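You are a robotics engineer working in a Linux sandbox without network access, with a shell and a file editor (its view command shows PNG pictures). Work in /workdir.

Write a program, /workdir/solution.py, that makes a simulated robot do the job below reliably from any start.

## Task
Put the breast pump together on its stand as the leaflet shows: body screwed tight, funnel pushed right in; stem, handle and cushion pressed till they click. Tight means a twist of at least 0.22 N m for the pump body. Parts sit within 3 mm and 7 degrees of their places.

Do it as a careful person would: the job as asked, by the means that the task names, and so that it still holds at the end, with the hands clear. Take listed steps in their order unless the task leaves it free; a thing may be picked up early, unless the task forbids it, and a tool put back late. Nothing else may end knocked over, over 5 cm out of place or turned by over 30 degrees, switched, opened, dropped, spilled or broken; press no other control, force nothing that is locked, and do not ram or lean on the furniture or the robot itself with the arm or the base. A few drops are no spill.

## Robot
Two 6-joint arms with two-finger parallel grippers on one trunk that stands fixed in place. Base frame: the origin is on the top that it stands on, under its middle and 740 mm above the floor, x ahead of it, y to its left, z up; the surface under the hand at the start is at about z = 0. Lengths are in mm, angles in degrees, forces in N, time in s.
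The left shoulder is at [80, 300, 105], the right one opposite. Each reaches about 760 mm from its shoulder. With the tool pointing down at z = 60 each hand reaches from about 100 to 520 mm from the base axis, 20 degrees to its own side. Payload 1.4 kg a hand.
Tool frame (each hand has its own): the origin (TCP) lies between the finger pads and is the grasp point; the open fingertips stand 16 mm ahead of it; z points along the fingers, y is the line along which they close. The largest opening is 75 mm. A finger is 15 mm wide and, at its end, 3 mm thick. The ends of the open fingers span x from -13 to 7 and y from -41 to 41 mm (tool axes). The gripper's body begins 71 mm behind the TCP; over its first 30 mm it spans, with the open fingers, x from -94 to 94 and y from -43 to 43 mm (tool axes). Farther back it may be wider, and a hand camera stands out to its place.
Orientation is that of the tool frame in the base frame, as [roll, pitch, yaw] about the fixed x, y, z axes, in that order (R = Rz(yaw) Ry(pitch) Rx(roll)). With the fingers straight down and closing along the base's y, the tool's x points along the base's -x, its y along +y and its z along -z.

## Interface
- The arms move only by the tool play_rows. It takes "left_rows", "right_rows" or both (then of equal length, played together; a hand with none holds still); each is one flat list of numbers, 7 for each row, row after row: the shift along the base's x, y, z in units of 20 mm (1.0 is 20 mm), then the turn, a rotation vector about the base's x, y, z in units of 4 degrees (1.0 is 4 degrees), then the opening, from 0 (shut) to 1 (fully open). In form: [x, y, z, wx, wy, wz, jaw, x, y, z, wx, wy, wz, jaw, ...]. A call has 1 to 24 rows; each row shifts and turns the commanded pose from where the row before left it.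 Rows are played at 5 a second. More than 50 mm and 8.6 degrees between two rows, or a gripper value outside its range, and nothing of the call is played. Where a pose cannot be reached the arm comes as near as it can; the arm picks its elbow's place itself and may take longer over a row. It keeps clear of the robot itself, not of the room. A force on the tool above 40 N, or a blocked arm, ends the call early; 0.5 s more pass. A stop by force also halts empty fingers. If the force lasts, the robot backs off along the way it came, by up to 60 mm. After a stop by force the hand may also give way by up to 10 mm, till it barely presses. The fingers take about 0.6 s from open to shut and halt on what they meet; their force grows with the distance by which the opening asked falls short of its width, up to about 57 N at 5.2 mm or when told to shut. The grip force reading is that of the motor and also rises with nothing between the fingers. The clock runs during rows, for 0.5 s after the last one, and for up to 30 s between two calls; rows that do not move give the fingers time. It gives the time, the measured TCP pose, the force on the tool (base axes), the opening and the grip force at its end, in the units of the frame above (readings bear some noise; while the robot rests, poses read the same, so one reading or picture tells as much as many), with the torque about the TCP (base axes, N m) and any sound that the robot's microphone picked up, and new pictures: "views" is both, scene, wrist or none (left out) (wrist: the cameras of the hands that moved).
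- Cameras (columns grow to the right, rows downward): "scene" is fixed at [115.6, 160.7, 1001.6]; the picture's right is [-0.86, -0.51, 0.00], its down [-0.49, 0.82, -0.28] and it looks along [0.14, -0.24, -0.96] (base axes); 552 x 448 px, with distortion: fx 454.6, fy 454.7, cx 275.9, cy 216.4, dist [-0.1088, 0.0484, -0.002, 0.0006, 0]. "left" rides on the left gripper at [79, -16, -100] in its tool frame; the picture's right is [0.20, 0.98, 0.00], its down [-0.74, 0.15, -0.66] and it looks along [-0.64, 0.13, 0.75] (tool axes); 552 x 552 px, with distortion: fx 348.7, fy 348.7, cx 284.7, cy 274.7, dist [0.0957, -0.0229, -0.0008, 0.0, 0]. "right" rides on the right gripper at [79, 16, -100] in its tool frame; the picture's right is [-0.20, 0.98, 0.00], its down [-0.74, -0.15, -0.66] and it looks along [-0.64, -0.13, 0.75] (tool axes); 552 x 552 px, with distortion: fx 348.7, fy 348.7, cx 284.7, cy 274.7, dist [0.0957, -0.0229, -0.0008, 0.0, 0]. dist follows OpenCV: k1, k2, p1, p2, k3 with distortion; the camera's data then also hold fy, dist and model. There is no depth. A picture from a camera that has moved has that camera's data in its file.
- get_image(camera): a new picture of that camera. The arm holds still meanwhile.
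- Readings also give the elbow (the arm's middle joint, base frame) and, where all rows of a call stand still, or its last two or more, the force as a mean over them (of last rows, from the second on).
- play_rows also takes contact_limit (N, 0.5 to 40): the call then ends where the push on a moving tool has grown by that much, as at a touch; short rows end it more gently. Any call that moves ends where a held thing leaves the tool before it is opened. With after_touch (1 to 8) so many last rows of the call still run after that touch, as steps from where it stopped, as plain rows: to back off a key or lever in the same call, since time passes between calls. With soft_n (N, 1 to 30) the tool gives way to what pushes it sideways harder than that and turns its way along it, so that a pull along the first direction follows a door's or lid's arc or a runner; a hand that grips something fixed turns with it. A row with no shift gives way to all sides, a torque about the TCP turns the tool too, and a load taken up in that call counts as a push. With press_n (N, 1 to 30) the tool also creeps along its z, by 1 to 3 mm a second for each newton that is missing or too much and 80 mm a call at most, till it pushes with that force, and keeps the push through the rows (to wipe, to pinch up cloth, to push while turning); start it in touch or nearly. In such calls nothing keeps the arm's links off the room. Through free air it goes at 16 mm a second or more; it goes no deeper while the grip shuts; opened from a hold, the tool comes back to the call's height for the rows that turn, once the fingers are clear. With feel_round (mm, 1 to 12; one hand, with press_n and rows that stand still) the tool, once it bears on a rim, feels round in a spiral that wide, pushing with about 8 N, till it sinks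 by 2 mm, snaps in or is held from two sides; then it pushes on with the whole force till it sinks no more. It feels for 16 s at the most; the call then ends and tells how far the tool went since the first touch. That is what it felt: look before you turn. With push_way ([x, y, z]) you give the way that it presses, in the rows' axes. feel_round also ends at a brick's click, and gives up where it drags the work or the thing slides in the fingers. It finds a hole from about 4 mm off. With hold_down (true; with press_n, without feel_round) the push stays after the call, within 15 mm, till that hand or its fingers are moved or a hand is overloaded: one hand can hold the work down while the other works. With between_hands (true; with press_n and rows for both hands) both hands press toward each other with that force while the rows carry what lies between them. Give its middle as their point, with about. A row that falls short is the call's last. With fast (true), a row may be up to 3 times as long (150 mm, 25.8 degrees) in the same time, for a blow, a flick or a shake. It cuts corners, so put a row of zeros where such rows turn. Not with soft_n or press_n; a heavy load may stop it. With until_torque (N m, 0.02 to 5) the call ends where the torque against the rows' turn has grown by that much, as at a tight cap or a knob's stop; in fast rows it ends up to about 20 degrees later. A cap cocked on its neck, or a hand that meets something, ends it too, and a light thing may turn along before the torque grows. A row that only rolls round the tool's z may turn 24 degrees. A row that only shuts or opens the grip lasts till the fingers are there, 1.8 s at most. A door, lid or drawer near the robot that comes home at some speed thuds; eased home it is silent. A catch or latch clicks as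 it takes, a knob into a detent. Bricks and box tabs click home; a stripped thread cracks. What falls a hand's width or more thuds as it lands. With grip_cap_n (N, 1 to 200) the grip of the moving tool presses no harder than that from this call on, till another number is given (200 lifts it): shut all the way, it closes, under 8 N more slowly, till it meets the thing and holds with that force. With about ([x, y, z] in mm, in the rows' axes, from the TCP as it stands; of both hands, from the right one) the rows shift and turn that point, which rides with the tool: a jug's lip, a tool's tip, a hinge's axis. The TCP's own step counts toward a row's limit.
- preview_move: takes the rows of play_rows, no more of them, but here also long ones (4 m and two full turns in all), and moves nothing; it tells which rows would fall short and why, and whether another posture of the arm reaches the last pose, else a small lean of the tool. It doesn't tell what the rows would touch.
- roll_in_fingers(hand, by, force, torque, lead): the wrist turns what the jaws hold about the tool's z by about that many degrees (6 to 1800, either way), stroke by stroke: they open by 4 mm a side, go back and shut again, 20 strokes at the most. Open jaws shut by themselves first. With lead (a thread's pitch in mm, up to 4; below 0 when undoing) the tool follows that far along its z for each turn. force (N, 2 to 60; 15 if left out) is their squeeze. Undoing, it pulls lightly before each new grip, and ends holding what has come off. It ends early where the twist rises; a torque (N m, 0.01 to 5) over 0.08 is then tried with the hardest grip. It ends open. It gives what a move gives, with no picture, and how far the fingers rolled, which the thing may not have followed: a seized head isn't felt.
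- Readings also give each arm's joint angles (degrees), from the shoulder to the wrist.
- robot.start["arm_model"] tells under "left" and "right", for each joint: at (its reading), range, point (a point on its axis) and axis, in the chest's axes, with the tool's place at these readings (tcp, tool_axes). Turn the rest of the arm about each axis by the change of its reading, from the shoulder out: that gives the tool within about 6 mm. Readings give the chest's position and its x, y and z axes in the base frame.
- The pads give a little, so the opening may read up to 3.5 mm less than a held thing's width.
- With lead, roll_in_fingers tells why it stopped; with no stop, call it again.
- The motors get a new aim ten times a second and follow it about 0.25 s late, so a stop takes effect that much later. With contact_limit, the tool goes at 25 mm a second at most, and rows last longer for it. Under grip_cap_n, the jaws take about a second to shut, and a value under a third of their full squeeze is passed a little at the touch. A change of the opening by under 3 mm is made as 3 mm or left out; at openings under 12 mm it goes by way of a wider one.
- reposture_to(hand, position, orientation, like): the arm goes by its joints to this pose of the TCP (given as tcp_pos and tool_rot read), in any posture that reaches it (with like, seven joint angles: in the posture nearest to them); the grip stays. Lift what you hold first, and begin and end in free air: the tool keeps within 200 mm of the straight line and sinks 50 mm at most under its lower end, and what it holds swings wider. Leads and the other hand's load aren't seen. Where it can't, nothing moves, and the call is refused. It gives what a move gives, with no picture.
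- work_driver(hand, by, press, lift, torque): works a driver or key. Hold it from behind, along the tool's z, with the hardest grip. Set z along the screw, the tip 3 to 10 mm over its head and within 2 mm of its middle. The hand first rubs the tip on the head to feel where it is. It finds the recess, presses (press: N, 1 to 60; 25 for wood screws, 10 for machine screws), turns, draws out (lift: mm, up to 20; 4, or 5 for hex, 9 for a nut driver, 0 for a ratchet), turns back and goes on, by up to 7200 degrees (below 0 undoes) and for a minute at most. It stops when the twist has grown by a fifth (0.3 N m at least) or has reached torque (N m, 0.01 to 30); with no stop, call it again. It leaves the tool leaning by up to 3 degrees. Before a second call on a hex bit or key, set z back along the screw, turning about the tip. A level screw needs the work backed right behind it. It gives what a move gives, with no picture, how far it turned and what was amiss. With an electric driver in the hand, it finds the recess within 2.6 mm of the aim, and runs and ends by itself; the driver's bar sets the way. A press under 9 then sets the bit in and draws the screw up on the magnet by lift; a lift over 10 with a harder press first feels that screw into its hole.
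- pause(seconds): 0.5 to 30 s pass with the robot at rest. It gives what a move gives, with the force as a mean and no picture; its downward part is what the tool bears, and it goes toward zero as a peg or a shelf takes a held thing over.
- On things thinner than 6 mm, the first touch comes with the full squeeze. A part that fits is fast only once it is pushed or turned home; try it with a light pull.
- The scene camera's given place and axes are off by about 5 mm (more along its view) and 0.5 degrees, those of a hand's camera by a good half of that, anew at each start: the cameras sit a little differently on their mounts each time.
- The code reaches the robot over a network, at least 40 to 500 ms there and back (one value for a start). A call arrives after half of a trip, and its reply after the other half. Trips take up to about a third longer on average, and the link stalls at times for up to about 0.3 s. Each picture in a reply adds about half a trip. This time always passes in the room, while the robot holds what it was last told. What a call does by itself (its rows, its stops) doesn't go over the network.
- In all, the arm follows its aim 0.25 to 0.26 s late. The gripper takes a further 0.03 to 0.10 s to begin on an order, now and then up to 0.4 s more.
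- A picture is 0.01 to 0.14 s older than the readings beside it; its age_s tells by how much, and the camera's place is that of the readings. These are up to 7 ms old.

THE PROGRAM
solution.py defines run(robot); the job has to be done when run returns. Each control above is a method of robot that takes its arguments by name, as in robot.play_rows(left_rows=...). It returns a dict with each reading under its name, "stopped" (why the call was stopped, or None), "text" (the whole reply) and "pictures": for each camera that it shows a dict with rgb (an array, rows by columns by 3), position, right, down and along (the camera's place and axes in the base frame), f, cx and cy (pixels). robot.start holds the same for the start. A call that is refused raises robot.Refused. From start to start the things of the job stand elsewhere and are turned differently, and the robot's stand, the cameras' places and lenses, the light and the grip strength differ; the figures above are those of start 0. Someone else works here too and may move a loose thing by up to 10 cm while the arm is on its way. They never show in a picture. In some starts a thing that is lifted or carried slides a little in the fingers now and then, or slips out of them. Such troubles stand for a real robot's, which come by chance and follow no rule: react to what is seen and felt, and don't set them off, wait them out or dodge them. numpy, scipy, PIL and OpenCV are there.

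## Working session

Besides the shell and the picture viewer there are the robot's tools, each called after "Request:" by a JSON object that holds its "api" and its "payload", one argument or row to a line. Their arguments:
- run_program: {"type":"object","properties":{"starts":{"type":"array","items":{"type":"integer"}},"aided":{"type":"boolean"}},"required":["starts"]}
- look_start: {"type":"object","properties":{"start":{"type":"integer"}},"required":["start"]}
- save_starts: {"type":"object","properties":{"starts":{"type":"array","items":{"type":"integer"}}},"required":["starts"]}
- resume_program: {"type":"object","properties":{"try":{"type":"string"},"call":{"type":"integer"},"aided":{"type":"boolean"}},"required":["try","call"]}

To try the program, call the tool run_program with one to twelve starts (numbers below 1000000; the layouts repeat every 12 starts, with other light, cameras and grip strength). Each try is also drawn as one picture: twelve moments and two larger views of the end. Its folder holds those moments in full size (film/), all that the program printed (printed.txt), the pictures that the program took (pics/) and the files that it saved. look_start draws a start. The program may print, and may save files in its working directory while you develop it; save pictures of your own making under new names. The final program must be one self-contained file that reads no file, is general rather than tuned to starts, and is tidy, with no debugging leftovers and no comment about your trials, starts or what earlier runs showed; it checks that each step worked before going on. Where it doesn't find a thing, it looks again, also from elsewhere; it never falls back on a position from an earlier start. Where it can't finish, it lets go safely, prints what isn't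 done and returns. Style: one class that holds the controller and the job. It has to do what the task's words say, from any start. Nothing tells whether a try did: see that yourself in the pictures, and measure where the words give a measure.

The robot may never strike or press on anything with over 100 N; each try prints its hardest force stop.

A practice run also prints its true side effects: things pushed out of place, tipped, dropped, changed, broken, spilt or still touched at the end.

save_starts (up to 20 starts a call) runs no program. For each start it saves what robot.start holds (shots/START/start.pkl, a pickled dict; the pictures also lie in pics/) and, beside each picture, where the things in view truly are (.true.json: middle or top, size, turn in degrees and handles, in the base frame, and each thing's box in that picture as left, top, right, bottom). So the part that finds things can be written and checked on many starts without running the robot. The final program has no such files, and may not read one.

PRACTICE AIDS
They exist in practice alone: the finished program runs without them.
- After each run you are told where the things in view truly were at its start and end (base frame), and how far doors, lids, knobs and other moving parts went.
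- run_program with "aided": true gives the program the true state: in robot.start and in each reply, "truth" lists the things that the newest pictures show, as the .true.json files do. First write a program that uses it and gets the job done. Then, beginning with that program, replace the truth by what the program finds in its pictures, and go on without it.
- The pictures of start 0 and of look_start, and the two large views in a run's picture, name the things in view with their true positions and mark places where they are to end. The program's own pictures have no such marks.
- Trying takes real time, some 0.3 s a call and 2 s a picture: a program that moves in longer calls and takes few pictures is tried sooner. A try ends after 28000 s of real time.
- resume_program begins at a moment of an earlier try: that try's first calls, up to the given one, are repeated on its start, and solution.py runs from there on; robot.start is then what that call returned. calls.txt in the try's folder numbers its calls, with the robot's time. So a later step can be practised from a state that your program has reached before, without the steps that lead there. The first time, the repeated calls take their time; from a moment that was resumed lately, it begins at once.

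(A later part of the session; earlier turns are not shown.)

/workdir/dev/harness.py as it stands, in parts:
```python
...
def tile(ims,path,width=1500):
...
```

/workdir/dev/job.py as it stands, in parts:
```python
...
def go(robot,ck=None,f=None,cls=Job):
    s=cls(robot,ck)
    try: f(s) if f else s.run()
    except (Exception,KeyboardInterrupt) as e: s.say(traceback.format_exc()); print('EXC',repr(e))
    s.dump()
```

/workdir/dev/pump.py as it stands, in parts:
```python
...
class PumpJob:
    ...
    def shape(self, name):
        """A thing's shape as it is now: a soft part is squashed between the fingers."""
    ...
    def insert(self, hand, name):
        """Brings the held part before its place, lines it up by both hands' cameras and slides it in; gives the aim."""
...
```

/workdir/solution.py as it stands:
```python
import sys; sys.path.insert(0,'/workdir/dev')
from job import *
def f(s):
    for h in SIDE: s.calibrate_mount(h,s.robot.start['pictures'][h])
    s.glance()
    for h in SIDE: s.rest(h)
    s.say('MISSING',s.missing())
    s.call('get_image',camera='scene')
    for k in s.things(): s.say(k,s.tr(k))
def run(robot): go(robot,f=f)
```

```bash
cd /workdir; for n in 29 42 27 25 35; do echo == $n; grep -E "find|FOUND|load|MISSING|Trace|TROUBLE" runs/038_start$n/log.txt | sed -E 's/ +/ /g; s/\[ /[/g; s/\.0\b//g; s/true .* err/err/' | awk '/FOUND.*scene/ && /^\[1\]/ {next} /^\[1\] (find|load)/ {next} {print}' | cut -c1-120; done; tail -8 runs/038_start29/log.txt | cut -c1-150; python3 - <<'E'
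import sys; sys.path.insert(0,'/workdir/dev')
from harness import *
import glob
ims=[cv2.resize(cv2.imread(f)[...,::-1],None,fx=.7,fy=.7,interpolation=cv2.INTER_AREA) for n in (29,42,27,25,35) for f in sorted(glob.glob(f'/workdir/runs/038_start{n}/fits/search*')) if cv2.imread(f).shape[0]==552]
tile(ims,'/workdir/pics/m.png',1600)
E
```

```text
== 29
[6] find right leaflet unlisted 0.00
[7] find scene leaflet unlisted 0.92
[7] FOUND leaflet scene [622.4 -94.6 0.1] 
[7] find scene stand 0.68/0.00
[7] FOUND stand scene [399.7 -63.7 0. ] err [9.7 -15.7 0. ] t0 y-0
[7] find scene diaphragm 0.71/0.00
[7] FOUND diaphragm scene [322.7 -188.2 0. ] err [8.7 -14.2 0. ] t0 y0
[9] MISSING []
== 42
[6] find right valve 0.57/0.31
[6] FOUND valve right [102.6 473.7 -0. ] err [0.6 -1.3 -0.5] t0 y0
[8] MISSING []
== 27
[6] find right blue tray unlisted 0.38
[6] load blue tray [0, 0]
[6] load blue tray [0, 0]
[7] find scene blue tray unlisted 0.42
[7] load blue tray [0, 0]
[7] load blue tray [80, 0]
[7] FOUND blue tray scene [250.3 -374.9 -0. ] 
[9] MISSING []
== 25
[13] find scene stand 0.71/0.00
[13] FOUND stand scene [336.4 -42.4 0. ] err [-4.6 -4.4 0. ] t0 y0
[15] MISSING []
== 35
[6] find right grey tray 0.45/0.28
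[6] load grey tray [0, 0]
[6] load grey tray [0, 0]
[7] find scene grey tray 0.49/0.39
[7] load grey tray [0, 0]
[7] load grey tray [0, 0]
[12] find left grey tray unlisted 0.40
[12] load grey tray [0, 0]
[12] load grey tray [0, 0]
[12] load grey tray [0, 0]
[12] load grey tray [0, 0]
[12] load grey tray [0, 0]
[13] find scene grey tray unlisted 0.69
[13] load grey tray [63, 0]
[13] FOUND grey tray scene [350.6 432.8 -0. ] 
[15] MISSING []
[10] diaphragm true [314.0, -174.0, 15.0] z[0.0, 30.0] t0 y-55 err [  8.7 -14.2   0. ] t0.0 y0
[10] stem true [286.0, -364.0, 21.0] z[4.0, 37.0] t0 y-84 err [  5.3 -22.5  -1.4] t0.8 y-83
[10] handle true [427.0, -365.0, 56.0] z[4.0, 108.0] t0 y-84 err [  4.7 -20.1   0.6] t0.8 y-83
[10] funnel true [357.0, -300.0, 39.0] z[4.0, 74.0] t0 y-84 err [  3.7 -20.9   0.5] t0.8 y-83
[10] cushion true [354.0, -403.0, 19.0] z[4.0, 33.0] t0 y-84 err [  6.2 -20.5  -1.1] t0.8 y-83
[10] grey tray true [350.0, 240.0, 16.0] z[0.0, 31.0] t0 y-90 err [ 11.2 -17.4  -0.4] t0.4 y-91
[10] blue tray true [357.0, -352.0, 53.0] z[0.0, 106.0] t0 y-84 err [  4.8 -21.3  -0. ] t0.8 y-83
[10] leaflet 
```

View /workdir/pics/m.png

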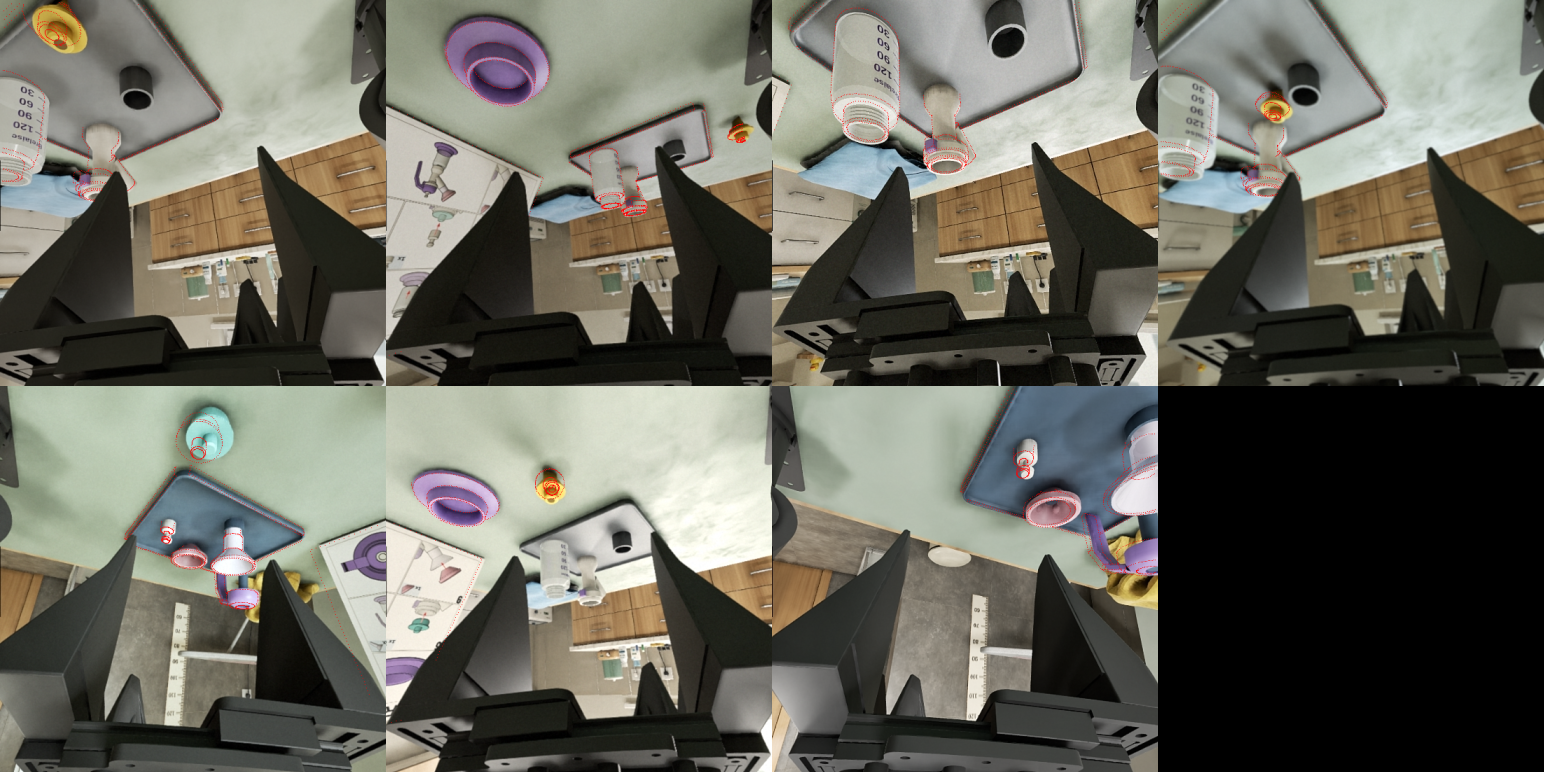

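```bash
cd /workdir; cat > dev/full.py <<'E'
import sys; sys.path.insert(0,'/workdir/dev')
from job import *
def run(robot): go(robot)
E
cp dev/full.py solution.py
```

```text
(no output)
```

Request:
{"api": "run_program", "payload": {
  "starts": [44,45,46,47,48,49,50,51,52,53,54,55],
  "aided": true
}}

```text
start 44: the program ran to its end; ended at 118 s after 97 calls; force stops 0; side effects: pump valve is still touched; picture: runs/039_start44/film.png
truly, at the start (base frame, mm): pump stand middle [305.0, -36.0, 12.0], turned 102.0 degrees; milk collecting bottle middle [394.0, 177.0, 52.0], turned -95.0 degrees; duckbill valve middle [255.0, 197.0, 23.0], turned -141.0 degrees; pump diaphragm middle [316.0, -190.0, 15.0], turned 88.0 degrees; pump funnel middle [381.0, -298.0, 39.0], turned -101.0 degrees; pump body middle [394.0, 283.0, 51.0], turned -95.0 degrees; pull stem middle [294.0, -339.0, 21.0], turned -101.0 degrees; pump handle middle [429.0, -381.0, 56.0], turned -101.0 degrees; funnel cushion middle [348.0, -395.0, 19.0], turned -101.0 degrees; blue drying tray middle [366.0, -348.0, 53.0], turned -101.0 degrees; grey drying tray middle [345.0, 242.0, 16.0], turned -95.0 degrees; folded blue t-shirt middle [594.0, 344.0, 30.0], turned 91.0 degrees; folded grey t-shirt middle [598.0, 351.0, 10.0], turned 89.0 degrees; yellow whale t-shirt middle [604.0, -447.0, 33.0], its own corners (two of the hem, then the upper outer ends) [[692.0, -412.0, 13.0], [610.0, -407.0, 2.0], [527.0, -379.0, 4.0], [639.0, -539.0, 1.0]], the middle of its top edge [523.0, -485.0, 6.0], 21% lying open; breast pump leaflet middle [621.0, -84.0, 133.0], turned -86.0 degrees
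truly, at the end (base frame, mm): pump stand middle [305.0, -36.0, 12.0], turned 102.0 degrees; milk collecting bottle middle [305.0, -36.0, 53.0], turned -131.0 degrees; duckbill valve middle [227.0, -352.0, 204.0], turned 132.0 degrees; pump diaphragm middle [316.0, -190.0, 15.0], turned 88.0 degrees; pump funnel middle [381.0, -298.0, 39.0], turned -101.0 degrees; pump body middle [394.0, 283.0, 51.0], turned -95.0 degrees; pull stem middle [294.0, -339.0, 21.0], turned -101.0 degrees; pump handle middle [429.0, -381.0, 56.0], turned -101.0 degrees; funnel cushion middle [348.0, -395.0, 19.0], turned -101.0 degrees; blue drying tray middle [366.0, -348.0, 53.0], turned -101.0 degrees; grey drying tray middle [346.0, 242.0, 16.0], turned -95.0 degrees; folded blue t-shirt middle [594.0, 344.0, 30.0], turned 91.0 degrees; folded grey t-shirt middle [598.0, 351.0, 10.0], turned 89.0 degrees; yellow whale t-shirt middle [604.0, -447.0, 33.0], its own corners (two of the hem, then the upper outer ends) [[692.0, -412.0, 13.0], [610.0, -407.0, 2.0], [527.0, -379.0, 4.0], [639.0, -539.0, 1.0]], the middle of its top edge [523.0, -485.0, 6.0], 21% lying open
trouble: the valve does not show in the fingers
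trouble: the valve does not show in the fingers
trouble: the valve does not show in the fingers
trouble: the valve does not show in the fingers
Stopped, since the valve does not show in the fingers. Not done: valve in place, body in place, body tight, port turned to the hands, diaphragm in place, stem in place, handle in place, funnel in place, cushion in place, pump upright

start 45: the program ran to its end; ended at 574 s after 336 calls; force stops 0; side effects: none; picture: runs/039_start45/film.png
truly, at the start (base frame, mm): pump stand middle [313.0, -48.0, 12.0], turned 99.0 degrees; milk collecting bottle middle [351.0, 212.0, 52.0], turned -93.0 degrees; duckbill valve middle [239.0, 199.0, 23.0], turned -120.0 degrees; pump diaphragm middle [162.0, -169.0, 15.0], turned -110.0 degrees; pump funnel middle [313.0, -217.0, 39.0], turned -91.0 degrees; pump body middle [346.0, 318.0, 51.0], turned -93.0 degrees; pull stem middle [235.0, -273.0, 21.0], turned -91.0 degrees; pump handle middle [375.0, -290.0, 56.0], turned -91.0 degrees; funnel cushion middle [299.0, -319.0, 19.0], turned -91.0 degrees; grey drying tray middle [299.0, 275.0, 16.0], turned -93.0 degrees; blue drying tray middle [307.0, -269.0, 53.0], turned -91.0 degrees; folded blue t-shirt middle [544.0, 394.0, 30.0], turned 91.0 degrees; folded grey t-shirt middle [548.0, 401.0, 10.0], turned 89.0 degrees; yellow whale t-shirt middle [554.0, -397.0, 33.0], its own corners (two of the hem, then the upper outer ends) [[642.0, -362.0, 13.0], [560.0, -357.0, 2.0], [477.0, -329.0, 4.0], [589.0, -489.0, 1.0]], the middle of its top edge [473.0, -435.0, 6.0], 21% lying open; breast pump leaflet middle [579.0, -39.0, 133.0], turned -93.0 degrees
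truly, at the end (base frame, mm): pump stand middle [312.0, -46.0, 12.0], turned 99.0 degrees; milk collecting bottle middle [313.0, -46.0, 53.0], turned 173.0 degrees; pump diaphragm middle [312.0, -46.0, 182.0], turned -95.0 degrees; pump funnel middle [313.0, -217.0, 39.0], turned -91.0 degrees; pump body middle [307.0, -55.0, 136.0], turned 56.0 degrees; pull stem middle [235.0, -273.0, 21.0], turned -91.0 degrees; pump handle middle [375.0, -290.0, 56.0], turned -91.0 degrees; funnel cushion middle [299.0, -319.0, 19.0], turned -91.0 degrees; grey drying tray middle [299.0, 275.0, 16.0], turned -93.0 degrees; blue drying tray middle [307.0, -269.0, 53.0], turned -91.0 degrees; folded blue t-shirt middle [544.0, 394.0, 30.0], turned 91.0 degrees; yellow whale t-shirt middle [554.0, -397.0, 33.0], its own corners (two of the hem, then the upper outer ends) [[642.0, -362.0, 13.0], [560.0, -357.0, 2.0], [477.0, -329.0, 4.0], [589.0, -489.0, 1.0]], the middle of its top edge [473.0, -435.0, 6.0], 21% lying open; folded grey t-shirt middle [548.0, 401.0, 10.0], turned 89.0 degrees
trouble: the left arm was stopped on its way
trouble: the left arm was stopped on its way
trouble: the left arm was stopped on its way
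trouble: the left arm was stopped on its way
Stopped, since the left arm was stopped on its way. Not done: stem in place, handle in place, funnel in place, cushion in place, pump upright

start 46: the program ran to its end; ended at 1007 s after 518 calls; force stops 0; side effects: none; picture: runs/039_start46/film.png
truly, at the start (base frame, mm): pump stand middle [397.0, 180.0, 12.0], turned 132.0 degrees; milk collecting bottle middle [394.0, 379.0, 52.0], turned -91.0 degrees; duckbill valve middle [311.0, 335.0, 17.0], turned 177.0 degrees; pump diaphragm middle [206.0, -13.0, 15.0], turned 102.0 degrees; pump funnel middle [355.0, -68.0, 39.0], turned -90.0 degrees; pump body middle [386.0, 485.0, 51.0], turned -91.0 degrees; pull stem middle [278.0, -125.0, 21.0], turned -90.0 degrees; pump handle middle [418.0, -140.0, 56.0], turned -90.0 degrees; funnel cushion middle [342.0, -170.0, 19.0], turned -90.0 degrees; grey drying tray middle [340.0, 440.0, 16.0], turned -91.0 degrees; blue drying tray middle [350.0, -120.0, 53.0], turned -90.0 degrees; yellow whale t-shirt middle [604.0, -247.0, 33.0], its own corners (two of the hem, then the upper outer ends) [[692.0, -212.0, 13.0], [610.0, -207.0, 2.0], [527.0, -179.0, 4.0], [639.0, -339.0, 1.0]], the middle of its top edge [523.0, -285.0, 6.0], 21% lying open; breast pump leaflet middle [636.0, 131.0, 133.0], turned -88.0 degrees; folded blue t-shirt middle [594.0, 544.0, 30.0], turned 91.0 degrees; folded grey t-shirt middle [598.0, 551.0, 10.0], turned 89.0 degrees
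truly, at the end (base frame, mm): pump stand middle [398.0, 181.0, 12.0], turned 131.0 degrees; milk collecting bottle middle [398.0, 181.0, 53.0], turned 166.0 degrees; pump funnel middle [378.0, 133.0, 164.0], turned -59.0 degrees; pump body middle [394.0, 172.0, 136.0], turned 69.0 degrees; pull stem middle [398.0, 182.0, 202.0], turned -41.0 degrees; pump handle middle [405.0, 202.0, 145.0], turned 69.0 degrees; funnel cushion middle [369.0, 109.0, 180.0], turned -119.0 degrees; grey drying tray middle [340.0, 440.0, 16.0], turned -91.0 degrees; blue drying tray middle [352.0, -119.0, 53.0], turned -90.0 degrees; yellow whale t-shirt middle [604.0, -247.0, 33.0], its own corners (two of the hem, then the upper outer ends) [[692.0, -212.0, 13.0], [610.0, -207.0, 2.0], [527.0, -179.0, 4.0], [639.0, -339.0, 1.0]], the middle of its top edge [523.0, -285.0, 6.0], 21% lying open
trouble: the bottle is not where it was

start 47: the program ran to its end; ended at 1377 s after 678 calls; force stops 0; side effects: none; picture: runs/039_start47/film.png
truly, at the start (base frame, mm): pump stand middle [415.0, 212.0, 12.0], turned 157.0 degrees; milk collecting bottle middle [405.0, 380.0, 52.0], turned -90.0 degrees; duckbill valve middle [299.0, 247.0, 19.0], turned -48.0 degrees; pump diaphragm middle [218.0, -12.0, 15.0], turned -143.0 degrees; pump funnel middle [359.0, -121.0, 39.0], turned -82.0 degrees; pump body middle [395.0, 485.0, 51.0], turned -90.0 degrees; pull stem middle [291.0, -188.0, 21.0], turned -82.0 degrees; pump handle middle [431.0, -184.0, 56.0], turned -82.0 degrees; funnel cushion middle [360.0, -224.0, 19.0], turned -82.0 degrees; blue drying tray middle [361.0, -173.0, 53.0], turned -82.0 degrees; grey drying tray middle [350.0,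 440.0, 16.0], turned -90.0 degrees; yellow whale t-shirt middle [604.0, -247.0, 33.0], its own corners (two of the hem, then the upper outer ends) [[692.0, -212.0, 13.0], [610.0, -207.0, 2.0], [527.0, -179.0, 4.0], [639.0, -339.0, 1.0]], the middle of its top edge [523.0, -285.0, 6.0], 21% lying open; breast pump leaflet middle [622.0, 123.0, 133.0], turned -94.0 degrees; folded blue t-shirt middle [594.0, 544.0, 30.0], turned 91.0 degrees; folded grey t-shirt middle [598.0, 551.0, 10.0], turned 89.0 degrees
truly, at the end (base frame, mm): pump stand middle [415.0, 213.0, 12.0], turned 157.0 degrees; milk collecting bottle middle [414.0, 213.0, 53.0], turned 176.0 degrees; pump funnel middle [394.0, 165.0, 164.0], turned -38.0 degrees; pump body middle [410.0, 204.0, 136.0], turned 67.0 degrees; pull stem middle [414.0, 214.0, 201.0], turned -33.0 degrees; pump handle middle [422.0, 234.0, 145.0], turned 68.0 degrees; funnel cushion middle [352.0, -243.0, 22.0], turned -78.0 degrees; grey drying tray middle [350.0, 440.0, 16.0], turned -90.0 degrees; blue drying tray middle [357.0, -180.0, 53.0], turned -81.0 degrees; yellow whale t-shirt middle [604.0, -247.0, 33.0], its own corners (two of the hem, then the upper outer ends) [[692.0, -212.0, 13.0], [610.0, -207.0, 2.0], [527.0, -179.0, 4.0], [639.0, -339.0, 1.0]], the middle of its top edge [523.0, -285.0, 6.0], 21% lying open
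trouble: the valve is not where it was
trouble: the diaphragm is not where it was
trouble: the cushion has slipped out of the fingers
trouble: the cushion is nowhere to be seen
trouble: the cushion is nowhere to be seen
trouble: the cushion is nowhere to be seen
Stopped, since the cushion is nowhere to be seen. Not done: cushion in place, pump upright

start 48: the program ran to its end; ended at 903 s after 538 calls; force stops 0; side effects: none; picture: runs/039_start48/film.png
truly, at the start (base frame, mm): pump stand middle [407.0, -47.0, 12.0], turned -99.0 degrees; milk collecting bottle middle [405.0, 180.0, 52.0], turned -90.0 degrees; duckbill valve middle [316.0, 194.0, 23.0], turned -164.0 degrees; pump diaphragm middle [294.0, -163.0, 15.0], turned -10.0 degrees; pump funnel middle [354.0, -282.0, 39.0], turned -91.0 degrees; pump body middle [395.0, 285.0, 51.0], turned -90.0 degrees; pull stem middle [276.0, -338.0, 21.0], turned -91.0 degrees; pump handle middle [415.0, -355.0, 56.0], turned -91.0 degrees; funnel cushion middle [339.0, -384.0, 19.0], turned -91.0 degrees; blue drying tray middle [348.0, -334.0, 53.0], turned -91.0 degrees; grey drying tray middle [350.0, 240.0, 16.0], turned -90.0 degrees; folded blue t-shirt middle [594.0, 344.0, 30.0], turned 91.0 degrees; folded grey t-shirt middle [598.0, 351.0, 10.0], turned 89.0 degrees; yellow whale t-shirt middle [604.0, -447.0, 33.0], its own corners (two of the hem, then the upper outer ends) [[692.0, -412.0, 13.0], [610.0, -407.0, 2.0], [527.0, -379.0, 4.0], [639.0, -539.0, 1.0]], the middle of its top edge [523.0, -485.0, 6.0], 21% lying open; breast pump leaflet middle [621.0, 5.0, 133.0], turned -87.0 degrees
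truly, at the end (base frame, mm): pump stand middle [404.0, -44.0, 12.0], turned -98.0 degrees; milk collecting bottle middle [404.0, -44.0, 53.0], turned 83.0 degrees; pump funnel middle [370.0, -84.0, 164.0], turned -41.0 degrees; pump body middle [398.0, -52.0, 136.0], turned 50.0 degrees; pull stem middle [404.0, -44.0, 202.0], turned -44.0 degrees; pump handle middle [416.0, -25.0, 145.0], turned 56.0 degrees; funnel cushion middle [354.0, -103.0, 180.0], turned -33.0 degrees; blue drying tray middle [348.0, -334.0, 53.0], turned -91.0 degrees; grey drying tray middle [350.0, 240.0, 16.0], turned -90.0 degrees; folded blue t-shirt middle [594.0, 344.0, 30.0], turned 91.0 degrees; folded grey t-shirt middle [598.0, 351.0, 10.0], turned 89.0 degrees; yellow whale t-shirt middle [604.0, -447.0, 33.0], its own corners (two of the hem, then the upper outer ends) [[692.0, -412.0, 13.0], [610.0, -407.0, 2.0], [527.0, -379.0, 4.0], [639.0, -539.0, 1.0]], the middle of its top edge [523.0, -485.0, 6.0], 21% lying open
trouble: the valve is not where it was
trouble: the handle is not where it was
trouble: no free way for the right arm

start 49: the program ran to its end; ended at 729 s after 469 calls; force stops 0; side effects: none; picture: runs/039_start49/film.png
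truly, at the start (base frame, mm): pump stand middle [341.0, -38.0, 12.0], turned 69.0 degrees; milk collecting bottle middle [404.0, 177.0, 52.0], turned -92.0 degrees; duckbill valve middle [335.0, 228.0, 23.0], turned 166.0 degrees; pump diaphragm middle [244.0, -186.0, 15.0], turned 170.0 degrees; pump funnel middle [356.0, -290.0, 39.0], turned -91.0 degrees; pump body middle [397.0, 283.0, 51.0], turned -92.0 degrees; pull stem middle [278.0, -345.0, 21.0], turned -91.0 degrees; pump handle middle [417.0, -363.0, 56.0], turned -91.0 degrees; funnel cushion middle [341.0, -391.0, 19.0], turned -91.0 degrees; blue drying tray middle [350.0, -341.0, 53.0], turned -91.0 degrees; grey drying tray middle [351.0, 238.0, 16.0], turned -92.0 degrees; folded blue t-shirt middle [594.0, 344.0, 30.0], turned 91.0 degrees; folded grey t-shirt middle [598.0, 351.0, 10.0], turned 89.0 degrees; yellow whale t-shirt middle [604.0, -447.0, 33.0], its own corners (two of the hem, then the upper outer ends) [[692.0, -412.0, 13.0], [610.0, -407.0, 2.0], [527.0, -379.0, 4.0], [639.0, -539.0, 1.0]], the middle of its top edge [523.0, -485.0, 6.0], 21% lying open; breast pump leaflet middle [616.0, -56.0, 133.0], turned -93.0 degrees
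truly, at the end (base frame, mm): pump stand middle [341.0, -36.0, 12.0], turned 69.0 degrees; milk collecting bottle middle [341.0, -35.0, 53.0], turned 90.0 degrees; pump funnel middle [308.0, -76.0, 164.0], turned -40.0 degrees; pump body middle [335.0, -43.0, 136.0], turned 51.0 degrees; pull stem middle [341.0, -35.0, 202.0], turned -39.0 degrees; pump handle middle [355.0, -18.0, 145.0], turned 53.0 degrees; funnel cushion middle [292.0, -95.0, 180.0], turned -43.0 degrees; blue drying tray middle [351.0, -342.0, 53.0], turned -91.0 degrees; grey drying tray middle [350.0, 231.0, 16.0], turned -91.0 degrees; folded blue t-shirt middle [594.0, 344.0, 30.0], turned 91.0 degrees; folded grey t-shirt middle [598.0, 351.0, 10.0], turned 89.0 degrees; yellow whale t-shirt middle [604.0, -447.0, 33.0], its own corners (two of the hem, then the upper outer ends) [[692.0, -412.0, 13.0], [610.0, -407.0, 2.0], [527.0, -379.0, 4.0], [639.0, -539.0, 1.0]], the middle of its top edge [523.0, -485.0, 6.0], 21% lying open
trouble: the valve is not where it was

start 50: the program ran to its end; ended at 793 s after 485 calls; force stops 0; side effects: none; picture: runs/039_start50/film.png
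truly, at the start (base frame, mm): pump stand middle [357.0, -36.0, 12.0], turned 11.0 degrees; milk collecting bottle middle [342.0, 235.0, 52.0], turned -93.0 degrees; duckbill valve middle [254.0, 161.0, 19.0], turned 124.0 degrees; pump diaphragm middle [222.0, -118.0, 15.0], turned 139.0 degrees; pump funnel middle [320.0, -228.0, 39.0], turned -91.0 degrees; pump body middle [337.0, 341.0, 51.0], turned -93.0 degrees; pull stem middle [242.0, -284.0, 21.0], turned -91.0 degrees; pump handle middle [382.0, -301.0, 56.0], turned -91.0 degrees; funnel cushion middle [306.0, -330.0, 19.0], turned -91.0 degrees; blue drying tray middle [314.0, -280.0, 53.0], turned -91.0 degrees; grey drying tray middle [290.0, 298.0, 16.0], turned -93.0 degrees; folded blue t-shirt middle [544.0, 394.0, 30.0], turned 91.0 degrees; yellow whale t-shirt middle [554.0, -397.0, 33.0], its own corners (two of the hem, then the upper outer ends) [[642.0, -362.0, 13.0], [560.0, -357.0, 2.0], [477.0, -329.0, 4.0], [589.0, -489.0, 1.0]], the middle of its top edge [473.0, -435.0, 6.0], 21% lying open; folded grey t-shirt middle [548.0, 401.0, 10.0], turned 89.0 degrees; breast pump leaflet middle [583.0, -30.0, 133.0], turned -87.0 degrees
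truly, at the end (base frame, mm): pump stand middle [357.0, -34.0, 12.0], turned 11.0 degrees; milk collecting bottle middle [358.0, -34.0, 53.0], turned 166.0 degrees; pump funnel middle [323.0, -73.0, 164.0], turned -77.0 degrees; pump body middle [351.0, -42.0, 136.0], turned 49.0 degrees; pull stem middle [357.0, -34.0, 202.0], turned -29.0 degrees; pump handle middle [372.0, -18.0, 145.0], turned 47.0 degrees; funnel cushion middle [306.0, -92.0, 180.0], turned -30.0 degrees; grey drying tray middle [290.0, 298.0, 16.0], turned -93.0 degrees; blue drying tray middle [315.0, -280.0, 53.0], turned -90.0 degrees; folded blue t-shirt middle [544.0, 394.0, 30.0], turned 91.0 degrees; yellow whale t-shirt middle [554.0, -397.0, 33.0], its own corners (two of the hem, then the upper outer ends) [[642.0, -362.0, 13.0], [560.0, -357.0, 2.0], [477.0, -329.0, 4.0], [589.0, -489.0, 1.0]], the middle of its top edge [473.0, -435.0, 6.0], 21% lying open; folded grey t-shirt middle [548.0, 401.0, 10.0], turned 89.0 degrees
trouble: the valve is not where it was

start 51: the program ran to its end; ended at 841 s after 546 calls; force stops 0; side effects: none; picture: runs/039_start51/film.png
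truly, at the start (base frame, mm): pump stand middle [223.0, -57.0, 12.0], turned -46.0 degrees; milk collecting bottle middle [305.0, 180.0, 52.0], turned -90.0 degrees; duckbill valve middle [126.0, 105.0, 19.0], turned -170.0 degrees; pump diaphragm middle [234.0, -170.0, 15.0], turned -67.0 degrees; pump funnel middle [255.0, -318.0, 39.0], turned -80.0 degrees; pump body middle [295.0, 285.0, 51.0], turned -90.0 degrees; pull stem middle [189.0, -387.0, 21.0], turned -80.0 degrees; pump handle middle [329.0, -379.0, 56.0], turned -80.0 degrees; funnel cushion middle [259.0, -421.0, 19.0], turned -80.0 degrees; folded blue t-shirt middle [494.0, 344.0, 30.0], turned 91.0 degrees; folded grey t-shirt middle [498.0, 351.0, 10.0], turned 89.0 degrees; blue drying tray middle [259.0, -370.0, 53.0], turned -80.0 degrees; grey drying tray middle [250.0, 240.0, 16.0], turned -90.0 degrees; yellow whale t-shirt middle [504.0, -447.0, 33.0], its own corners (two of the hem, then the upper outer ends) [[592.0, -412.0, 13.0], [510.0, -407.0, 2.0], [427.0, -379.0, 4.0], [539.0, -539.0, 1.0]], the middle of its top edge [423.0, -485.0, 6.0], 21% lying open; breast pump leaflet middle [527.0, -29.0, 133.0], turned -85.0 degrees
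truly, at the end (base frame, mm): pump stand middle [222.0, -56.0, 12.0], turned -47.0 degrees; milk collecting bottle middle [222.0, -55.0, 53.0], turned 166.0 degrees; pump funnel middle [211.0, -107.0, 164.0], turned -27.0 degrees; pump body middle [220.0, -66.0, 136.0], turned 78.0 degrees; pull stem middle [222.0, -55.0, 202.0], turned 37.0 degrees; pump handle middle [227.0, -34.0, 145.0], turned 77.0 degrees; funnel cushion middle [206.0, -131.0, 180.0], turned -33.0 degrees; blue drying tray middle [260.0, -372.0, 53.0], turned -80.0 degrees; grey drying tray middle [250.0, 240.0, 16.0], turned -90.0 degrees; folded blue t-shirt middle [494.0, 344.0, 30.0], turned 91.0 degrees; folded grey t-shirt middle [498.0, 351.0, 10.0], turned 89.0 degrees; yellow whale t-shirt middle [504.0, -447.0, 33.0], its own corners (two of the hem, then the upper outer ends) [[592.0, -412.0, 13.0], [510.0, -407.0, 2.0], [427.0, -379.0, 4.0], [539.0, -539.0, 1.0]], the middle of its top edge [423.0, -485.0, 6.0], 21% lying open
trouble: the valve is not where it was

start 52: the program ran to its end; ended at 1117 s after 620 calls; force stops 0; side effects: none; picture: runs/039_start52/film.png
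truly, at the start (base frame, mm): pump stand middle [298.0, 152.0, 12.0], turned -156.0 degrees; milk collecting bottle middle [344.0, 362.0, 52.0], turned -95.0 degrees; duckbill valve middle [219.0, 373.0, 23.0], turned 88.0 degrees; pump diaphragm middle [160.0, 18.0, 15.0], turned -94.0 degrees; pump funnel middle [317.0, -90.0, 39.0], turned -95.0 degrees; pump body middle [342.0, 468.0, 51.0], turned -95.0 degrees; pull stem middle [236.0, -141.0, 21.0], turned -95.0 degrees; pump handle middle [374.0, -167.0, 56.0], turned -95.0 degrees; funnel cushion middle [296.0, -191.0, 19.0], turned -95.0 degrees; yellow whale t-shirt middle [554.0, -247.0, 33.0], its own corners (two of the hem, then the upper outer ends) [[642.0, -212.0, 13.0], [560.0, -207.0, 2.0], [477.0, -179.0, 4.0], [589.0, -339.0, 1.0]], the middle of its top edge [473.0, -285.0, 6.0], 21% lying open; grey drying tray middle [294.0, 427.0, 16.0], turned -95.0 degrees; blue drying tray middle [308.0, -142.0, 53.0], turned -95.0 degrees; breast pump leaflet middle [566.0, 153.0, 133.0], turned -95.0 degrees; folded blue t-shirt middle [544.0, 544.0, 30.0], turned 91.0 degrees; folded grey t-shirt middle [548.0, 551.0, 10.0], turned 89.0 degrees
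truly, at the end (base frame, mm): pump stand middle [299.0, 152.0, 12.0], turned -156.0 degrees; milk collecting bottle middle [299.0, 153.0, 53.0], turned 151.0 degrees; pump funnel middle [274.0, 106.0, 164.0], turned -64.0 degrees; pump body middle [294.0, 143.0, 136.0], turned 62.0 degrees; pull stem middle [299.0, 153.0, 202.0], turned -52.0 degrees; pump handle middle [309.0, 172.0, 145.0], turned 62.0 degrees; funnel cushion middle [231.0, 322.0, 23.0], turned -36.0 degrees; grey drying tray middle [294.0, 427.0, 16.0], turned -95.0 degrees; blue drying tray middle [308.0, -142.0, 53.0], turned -94.0 degrees; yellow whale t-shirt middle [554.0, -247.0, 33.0], its own corners (two of the hem, then the upper outer ends) [[642.0, -212.0, 13.0], [560.0, -207.0, 2.0], [477.0, -179.0, 4.0], [589.0, -339.0, 1.0]], the middle of its top edge [473.0, -285.0, 6.0], 21% lying open; breast pump leaflet middle [566.0, 153.0, 133.0], turned -95.0 degrees; folded blue t-shirt middle [544.0, 544.0, 30.0], turned 91.0 degrees; folded grey t-shirt middle [548.0, 551.0, 10.0], turned 89.0 degrees
trouble: the valve is not where it was
trouble: the valve is not where it was
trouble: the handle is not where it was

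start 53: the program ran to its end; ended at 310 s after 235 calls; force stops 0; side effects: none; picture: runs/039_start53/film.png
truly, at the start (base frame, mm): pump stand middle [390.0, -48.0, 12.0], turned -74.0 degrees; milk collecting bottle middle [405.0, 180.0, 52.0], turned -90.0 degrees; duckbill valve middle [291.0, 150.0, 23.0], turned 12.0 degrees; pump diaphragm middle [314.0, -174.0, 15.0], turned -55.0 degrees; pump funnel middle [357.0, -300.0, 39.0], turned -84.0 degrees; pump body middle [395.0, 285.0, 51.0], turned -90.0 degrees; pull stem middle [286.0, -364.0, 21.0], turned -84.0 degrees; pump handle middle [427.0, -365.0, 56.0], turned -84.0 degrees; funnel cushion middle [354.0, -403.0, 19.0], turned -84.0 degrees; blue drying tray middle [357.0, -352.0, 53.0], turned -84.0 degrees; grey drying tray middle [350.0, 240.0, 16.0], turned -90.0 degrees; folded blue t-shirt middle [594.0, 344.0, 30.0], turned 91.0 degrees; folded grey t-shirt middle [598.0, 351.0, 10.0], turned 89.0 degrees; yellow whale t-shirt middle [604.0, -447.0, 33.0], its own corners (two of the hem, then the upper outer ends) [[692.0, -412.0, 13.0], [610.0, -407.0, 2.0], [527.0, -379.0, 4.0], [639.0, -539.0, 1.0]], the middle of its top edge [523.0, -485.0, 6.0], 21% lying open; breast pump leaflet middle [607.0, -82.0, 133.0], turned -90.0 degrees
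truly, at the end (base frame, mm): pump stand middle [373.0, -66.0, 12.0], turned -74.0 degrees; milk collecting bottle middle [376.0, -65.0, 55.0], turned -94.0 degrees; pump diaphragm middle [314.0, -174.0, 15.0], turned -55.0 degrees; pump funnel middle [357.0, -300.0, 39.0], turned -84.0 degrees; pump body middle [387.0, -52.0, 143.0], turned -106.0 degrees; pull stem middle [286.0, -364.0, 21.0], turned -84.0 degrees; pump handle middle [427.0, -365.0, 56.0], turned -84.0 degrees; funnel cushion middle [354.0, -403.0, 19.0], turned -84.0 degrees; blue drying tray middle [357.0, -352.0, 53.0], turned -84.0 degrees; grey drying tray middle [350.0, 240.0, 16.0], turned -90.0 degrees; folded blue t-shirt middle [594.0, 344.0, 30.0], turned 91.0 degrees; folded grey t-shirt middle [598.0, 351.0, 10.0], turned 89.0 degrees; yellow whale t-shirt middle [604.0, -447.0, 33.0], its own corners (two of the hem, then the upper outer ends) [[692.0, -412.0, 13.0], [610.0, -407.0, 2.0], [527.0, -379.0, 4.0], [639.0, -539.0, 1.0]], the middle of its top edge [523.0, -485.0, 6.0], 21% lying open
trouble: the valve is not where it was
trouble: the body is not in its place
trouble: the bottle is not where it was
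trouble: the bottle is not where it was
trouble: the body is not in its place
Stopped, since the body is not in its place. Not done: body in place, body tight, port turned to the hands, diaphragm in place, stem in place, handle in place, funnel in place, cushion in place, pump upright

start 54: the program ran to its end; ended at 816 s after 527 calls; force stops 0; side effects: none; picture: runs/039_start54/film.png
truly, at the start (base frame, mm): pump stand middle [307.0, 202.0, 12.0], turned -31.0 degrees; milk collecting bottle middle [305.0, 430.0, 52.0], turned -90.0 degrees; duckbill valve middle [102.0, 475.0, 19.0], turned -125.0 degrees; pump diaphragm middle [111.0, 12.0, 15.0], turned -24.0 degrees; pump funnel middle [268.0, -32.0, 39.0], turned -87.0 degrees; pump body middle [295.0, 535.0, 51.0], turned -90.0 degrees; pull stem middle [193.0, -93.0, 21.0], turned -87.0 degrees; pump handle middle [334.0, -101.0, 56.0], turned -87.0 degrees; funnel cushion middle [259.0, -135.0, 19.0], turned -87.0 degrees; breast pump leaflet middle [538.0, 221.0, 133.0], turned -91.0 degrees; yellow whale t-shirt middle [504.0, -197.0, 33.0], its own corners (two of the hem, then the upper outer ends) [[592.0, -162.0, 13.0], [510.0, -157.0, 2.0], [427.0, -129.0, 4.0], [539.0, -289.0, 1.0]], the middle of its top edge [423.0, -235.0, 6.0], 21% lying open; blue drying tray middle [265.0, -85.0, 53.0], turned -87.0 degrees; grey drying tray middle [250.0, 490.0, 16.0], turned -90.0 degrees; folded blue t-shirt middle [494.0, 594.0, 30.0], turned 91.0 degrees; folded grey t-shirt middle [498.0, 601.0, 10.0], turned 89.0 degrees
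truly, at the end (base frame, mm): pump stand middle [305.0, 201.0, 12.0], turned -31.0 degrees; milk collecting bottle middle [305.0, 201.0, 53.0], turned 27.0 degrees; pump funnel middle [275.0, 244.0, 164.0], turned 19.0 degrees; pump body middle [299.0, 209.0, 136.0], turned -55.0 degrees; pull stem middle [305.0, 200.0, 202.0], turned -35.0 degrees; pump handle middle [317.0, 183.0, 145.0], turned -55.0 degrees; funnel cushion middle [261.0, 265.0, 180.0], turned -12.0 degrees; grey drying tray middle [250.0, 490.0, 16.0], turned -90.0 degrees; blue drying tray middle [265.0, -85.0, 53.0], turned -87.0 degrees; breast pump leaflet middle [538.0, 221.0, 133.0], turned -91.0 degrees; yellow whale t-shirt middle [504.0, -197.0, 33.0], its own corners (two of the hem, then the upper outer ends) [[592.0, -162.0, 13.0], [510.0, -157.0, 2.0], [427.0, -129.0, 4.0], [539.0, -289.0, 1.0]], the middle of its top edge [423.0, -235.0, 6.0], 21% lying open; folded blue t-shirt middle [494.0, 594.0, 30.0], turned 91.0 degrees; folded grey t-shirt middle [498.0, 601.0, 10.0], turned 89.0 degrees

start 55: the program ran to its end; ended at 821 s after 503 calls; force stops 0; side effects: none; picture: runs/039_start55/film.png
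truly, at the start (base frame, mm): pump stand middle [265.0, 183.0, 12.0], turned 89.0 degrees; milk collecting bottle middle [305.0, 380.0, 52.0], turned -90.0 degrees; duckbill valve middle [240.0, 286.0, 19.0], turned 160.0 degrees; pump diaphragm middle [149.0, 33.0, 15.0], turned 55.0 degrees; pump funnel middle [260.0, -105.0, 39.0], turned -91.0 degrees; pull stem middle [181.0, -160.0, 21.0], turned -91.0 degrees; pump handle middle [321.0, -178.0, 56.0], turned -91.0 degrees; funnel cushion middle [244.0, -207.0, 19.0], turned -91.0 degrees; breast pump leaflet middle [523.0, 211.0, 133.0], turned -92.0 degrees; yellow whale t-shirt middle [504.0, -247.0, 33.0], its own corners (two of the hem, then the upper outer ends) [[592.0, -212.0, 13.0], [510.0, -207.0, 2.0], [427.0, -179.0, 4.0], [539.0, -339.0, 1.0]], the middle of its top edge [423.0, -285.0, 6.0], 21% lying open; blue drying tray middle [253.0, -157.0, 53.0], turned -91.0 degrees; grey drying tray middle [250.0, 440.0, 16.0], turned -90.0 degrees; folded blue t-shirt middle [494.0, 544.0, 30.0], turned 91.0 degrees; folded grey t-shirt middle [498.0, 551.0, 10.0], turned 89.0 degrees
truly, at the end (base frame, mm): pump stand middle [264.0, 183.0, 12.0], turned 87.0 degrees; milk collecting bottle middle [264.0, 183.0, 53.0], turned 167.0 degrees; pump funnel middle [247.0, 133.0, 164.0], turned -54.0 degrees; pump body middle [261.0, 173.0, 136.0], turned 71.0 degrees; pull stem middle [263.0, 183.0, 202.0], turned -41.0 degrees; pump handle middle [271.0, 204.0, 145.0], turned 71.0 degrees; funnel cushion middle [239.0, 110.0, 180.0], turned -137.0 degrees; grey drying tray middle [250.0, 440.0, 16.0], turned -90.0 degrees; blue drying tray middle [253.0, -157.0, 53.0], turned -92.0 degrees;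 breast pump leaflet middle [523.0, 211.0, 133.0], turned -92.0 degrees; yellow whale t-shirt middle [504.0, -247.0, 33.0], its own corners (two of the hem, then the upper outer ends) [[592.0, -212.0, 13.0], [510.0, -207.0, 2.0], [427.0, -179.0, 4.0], [539.0, -339.0, 1.0]], the middle of its top edge [423.0, -285.0, 6.0], 21% lying open; folded blue t-shirt middle [494.0, 544.0, 30.0], turned 91.0 degrees; folded grey t-shirt middle [498.0, 551.0, 10.0], turned 89.0 degrees
```

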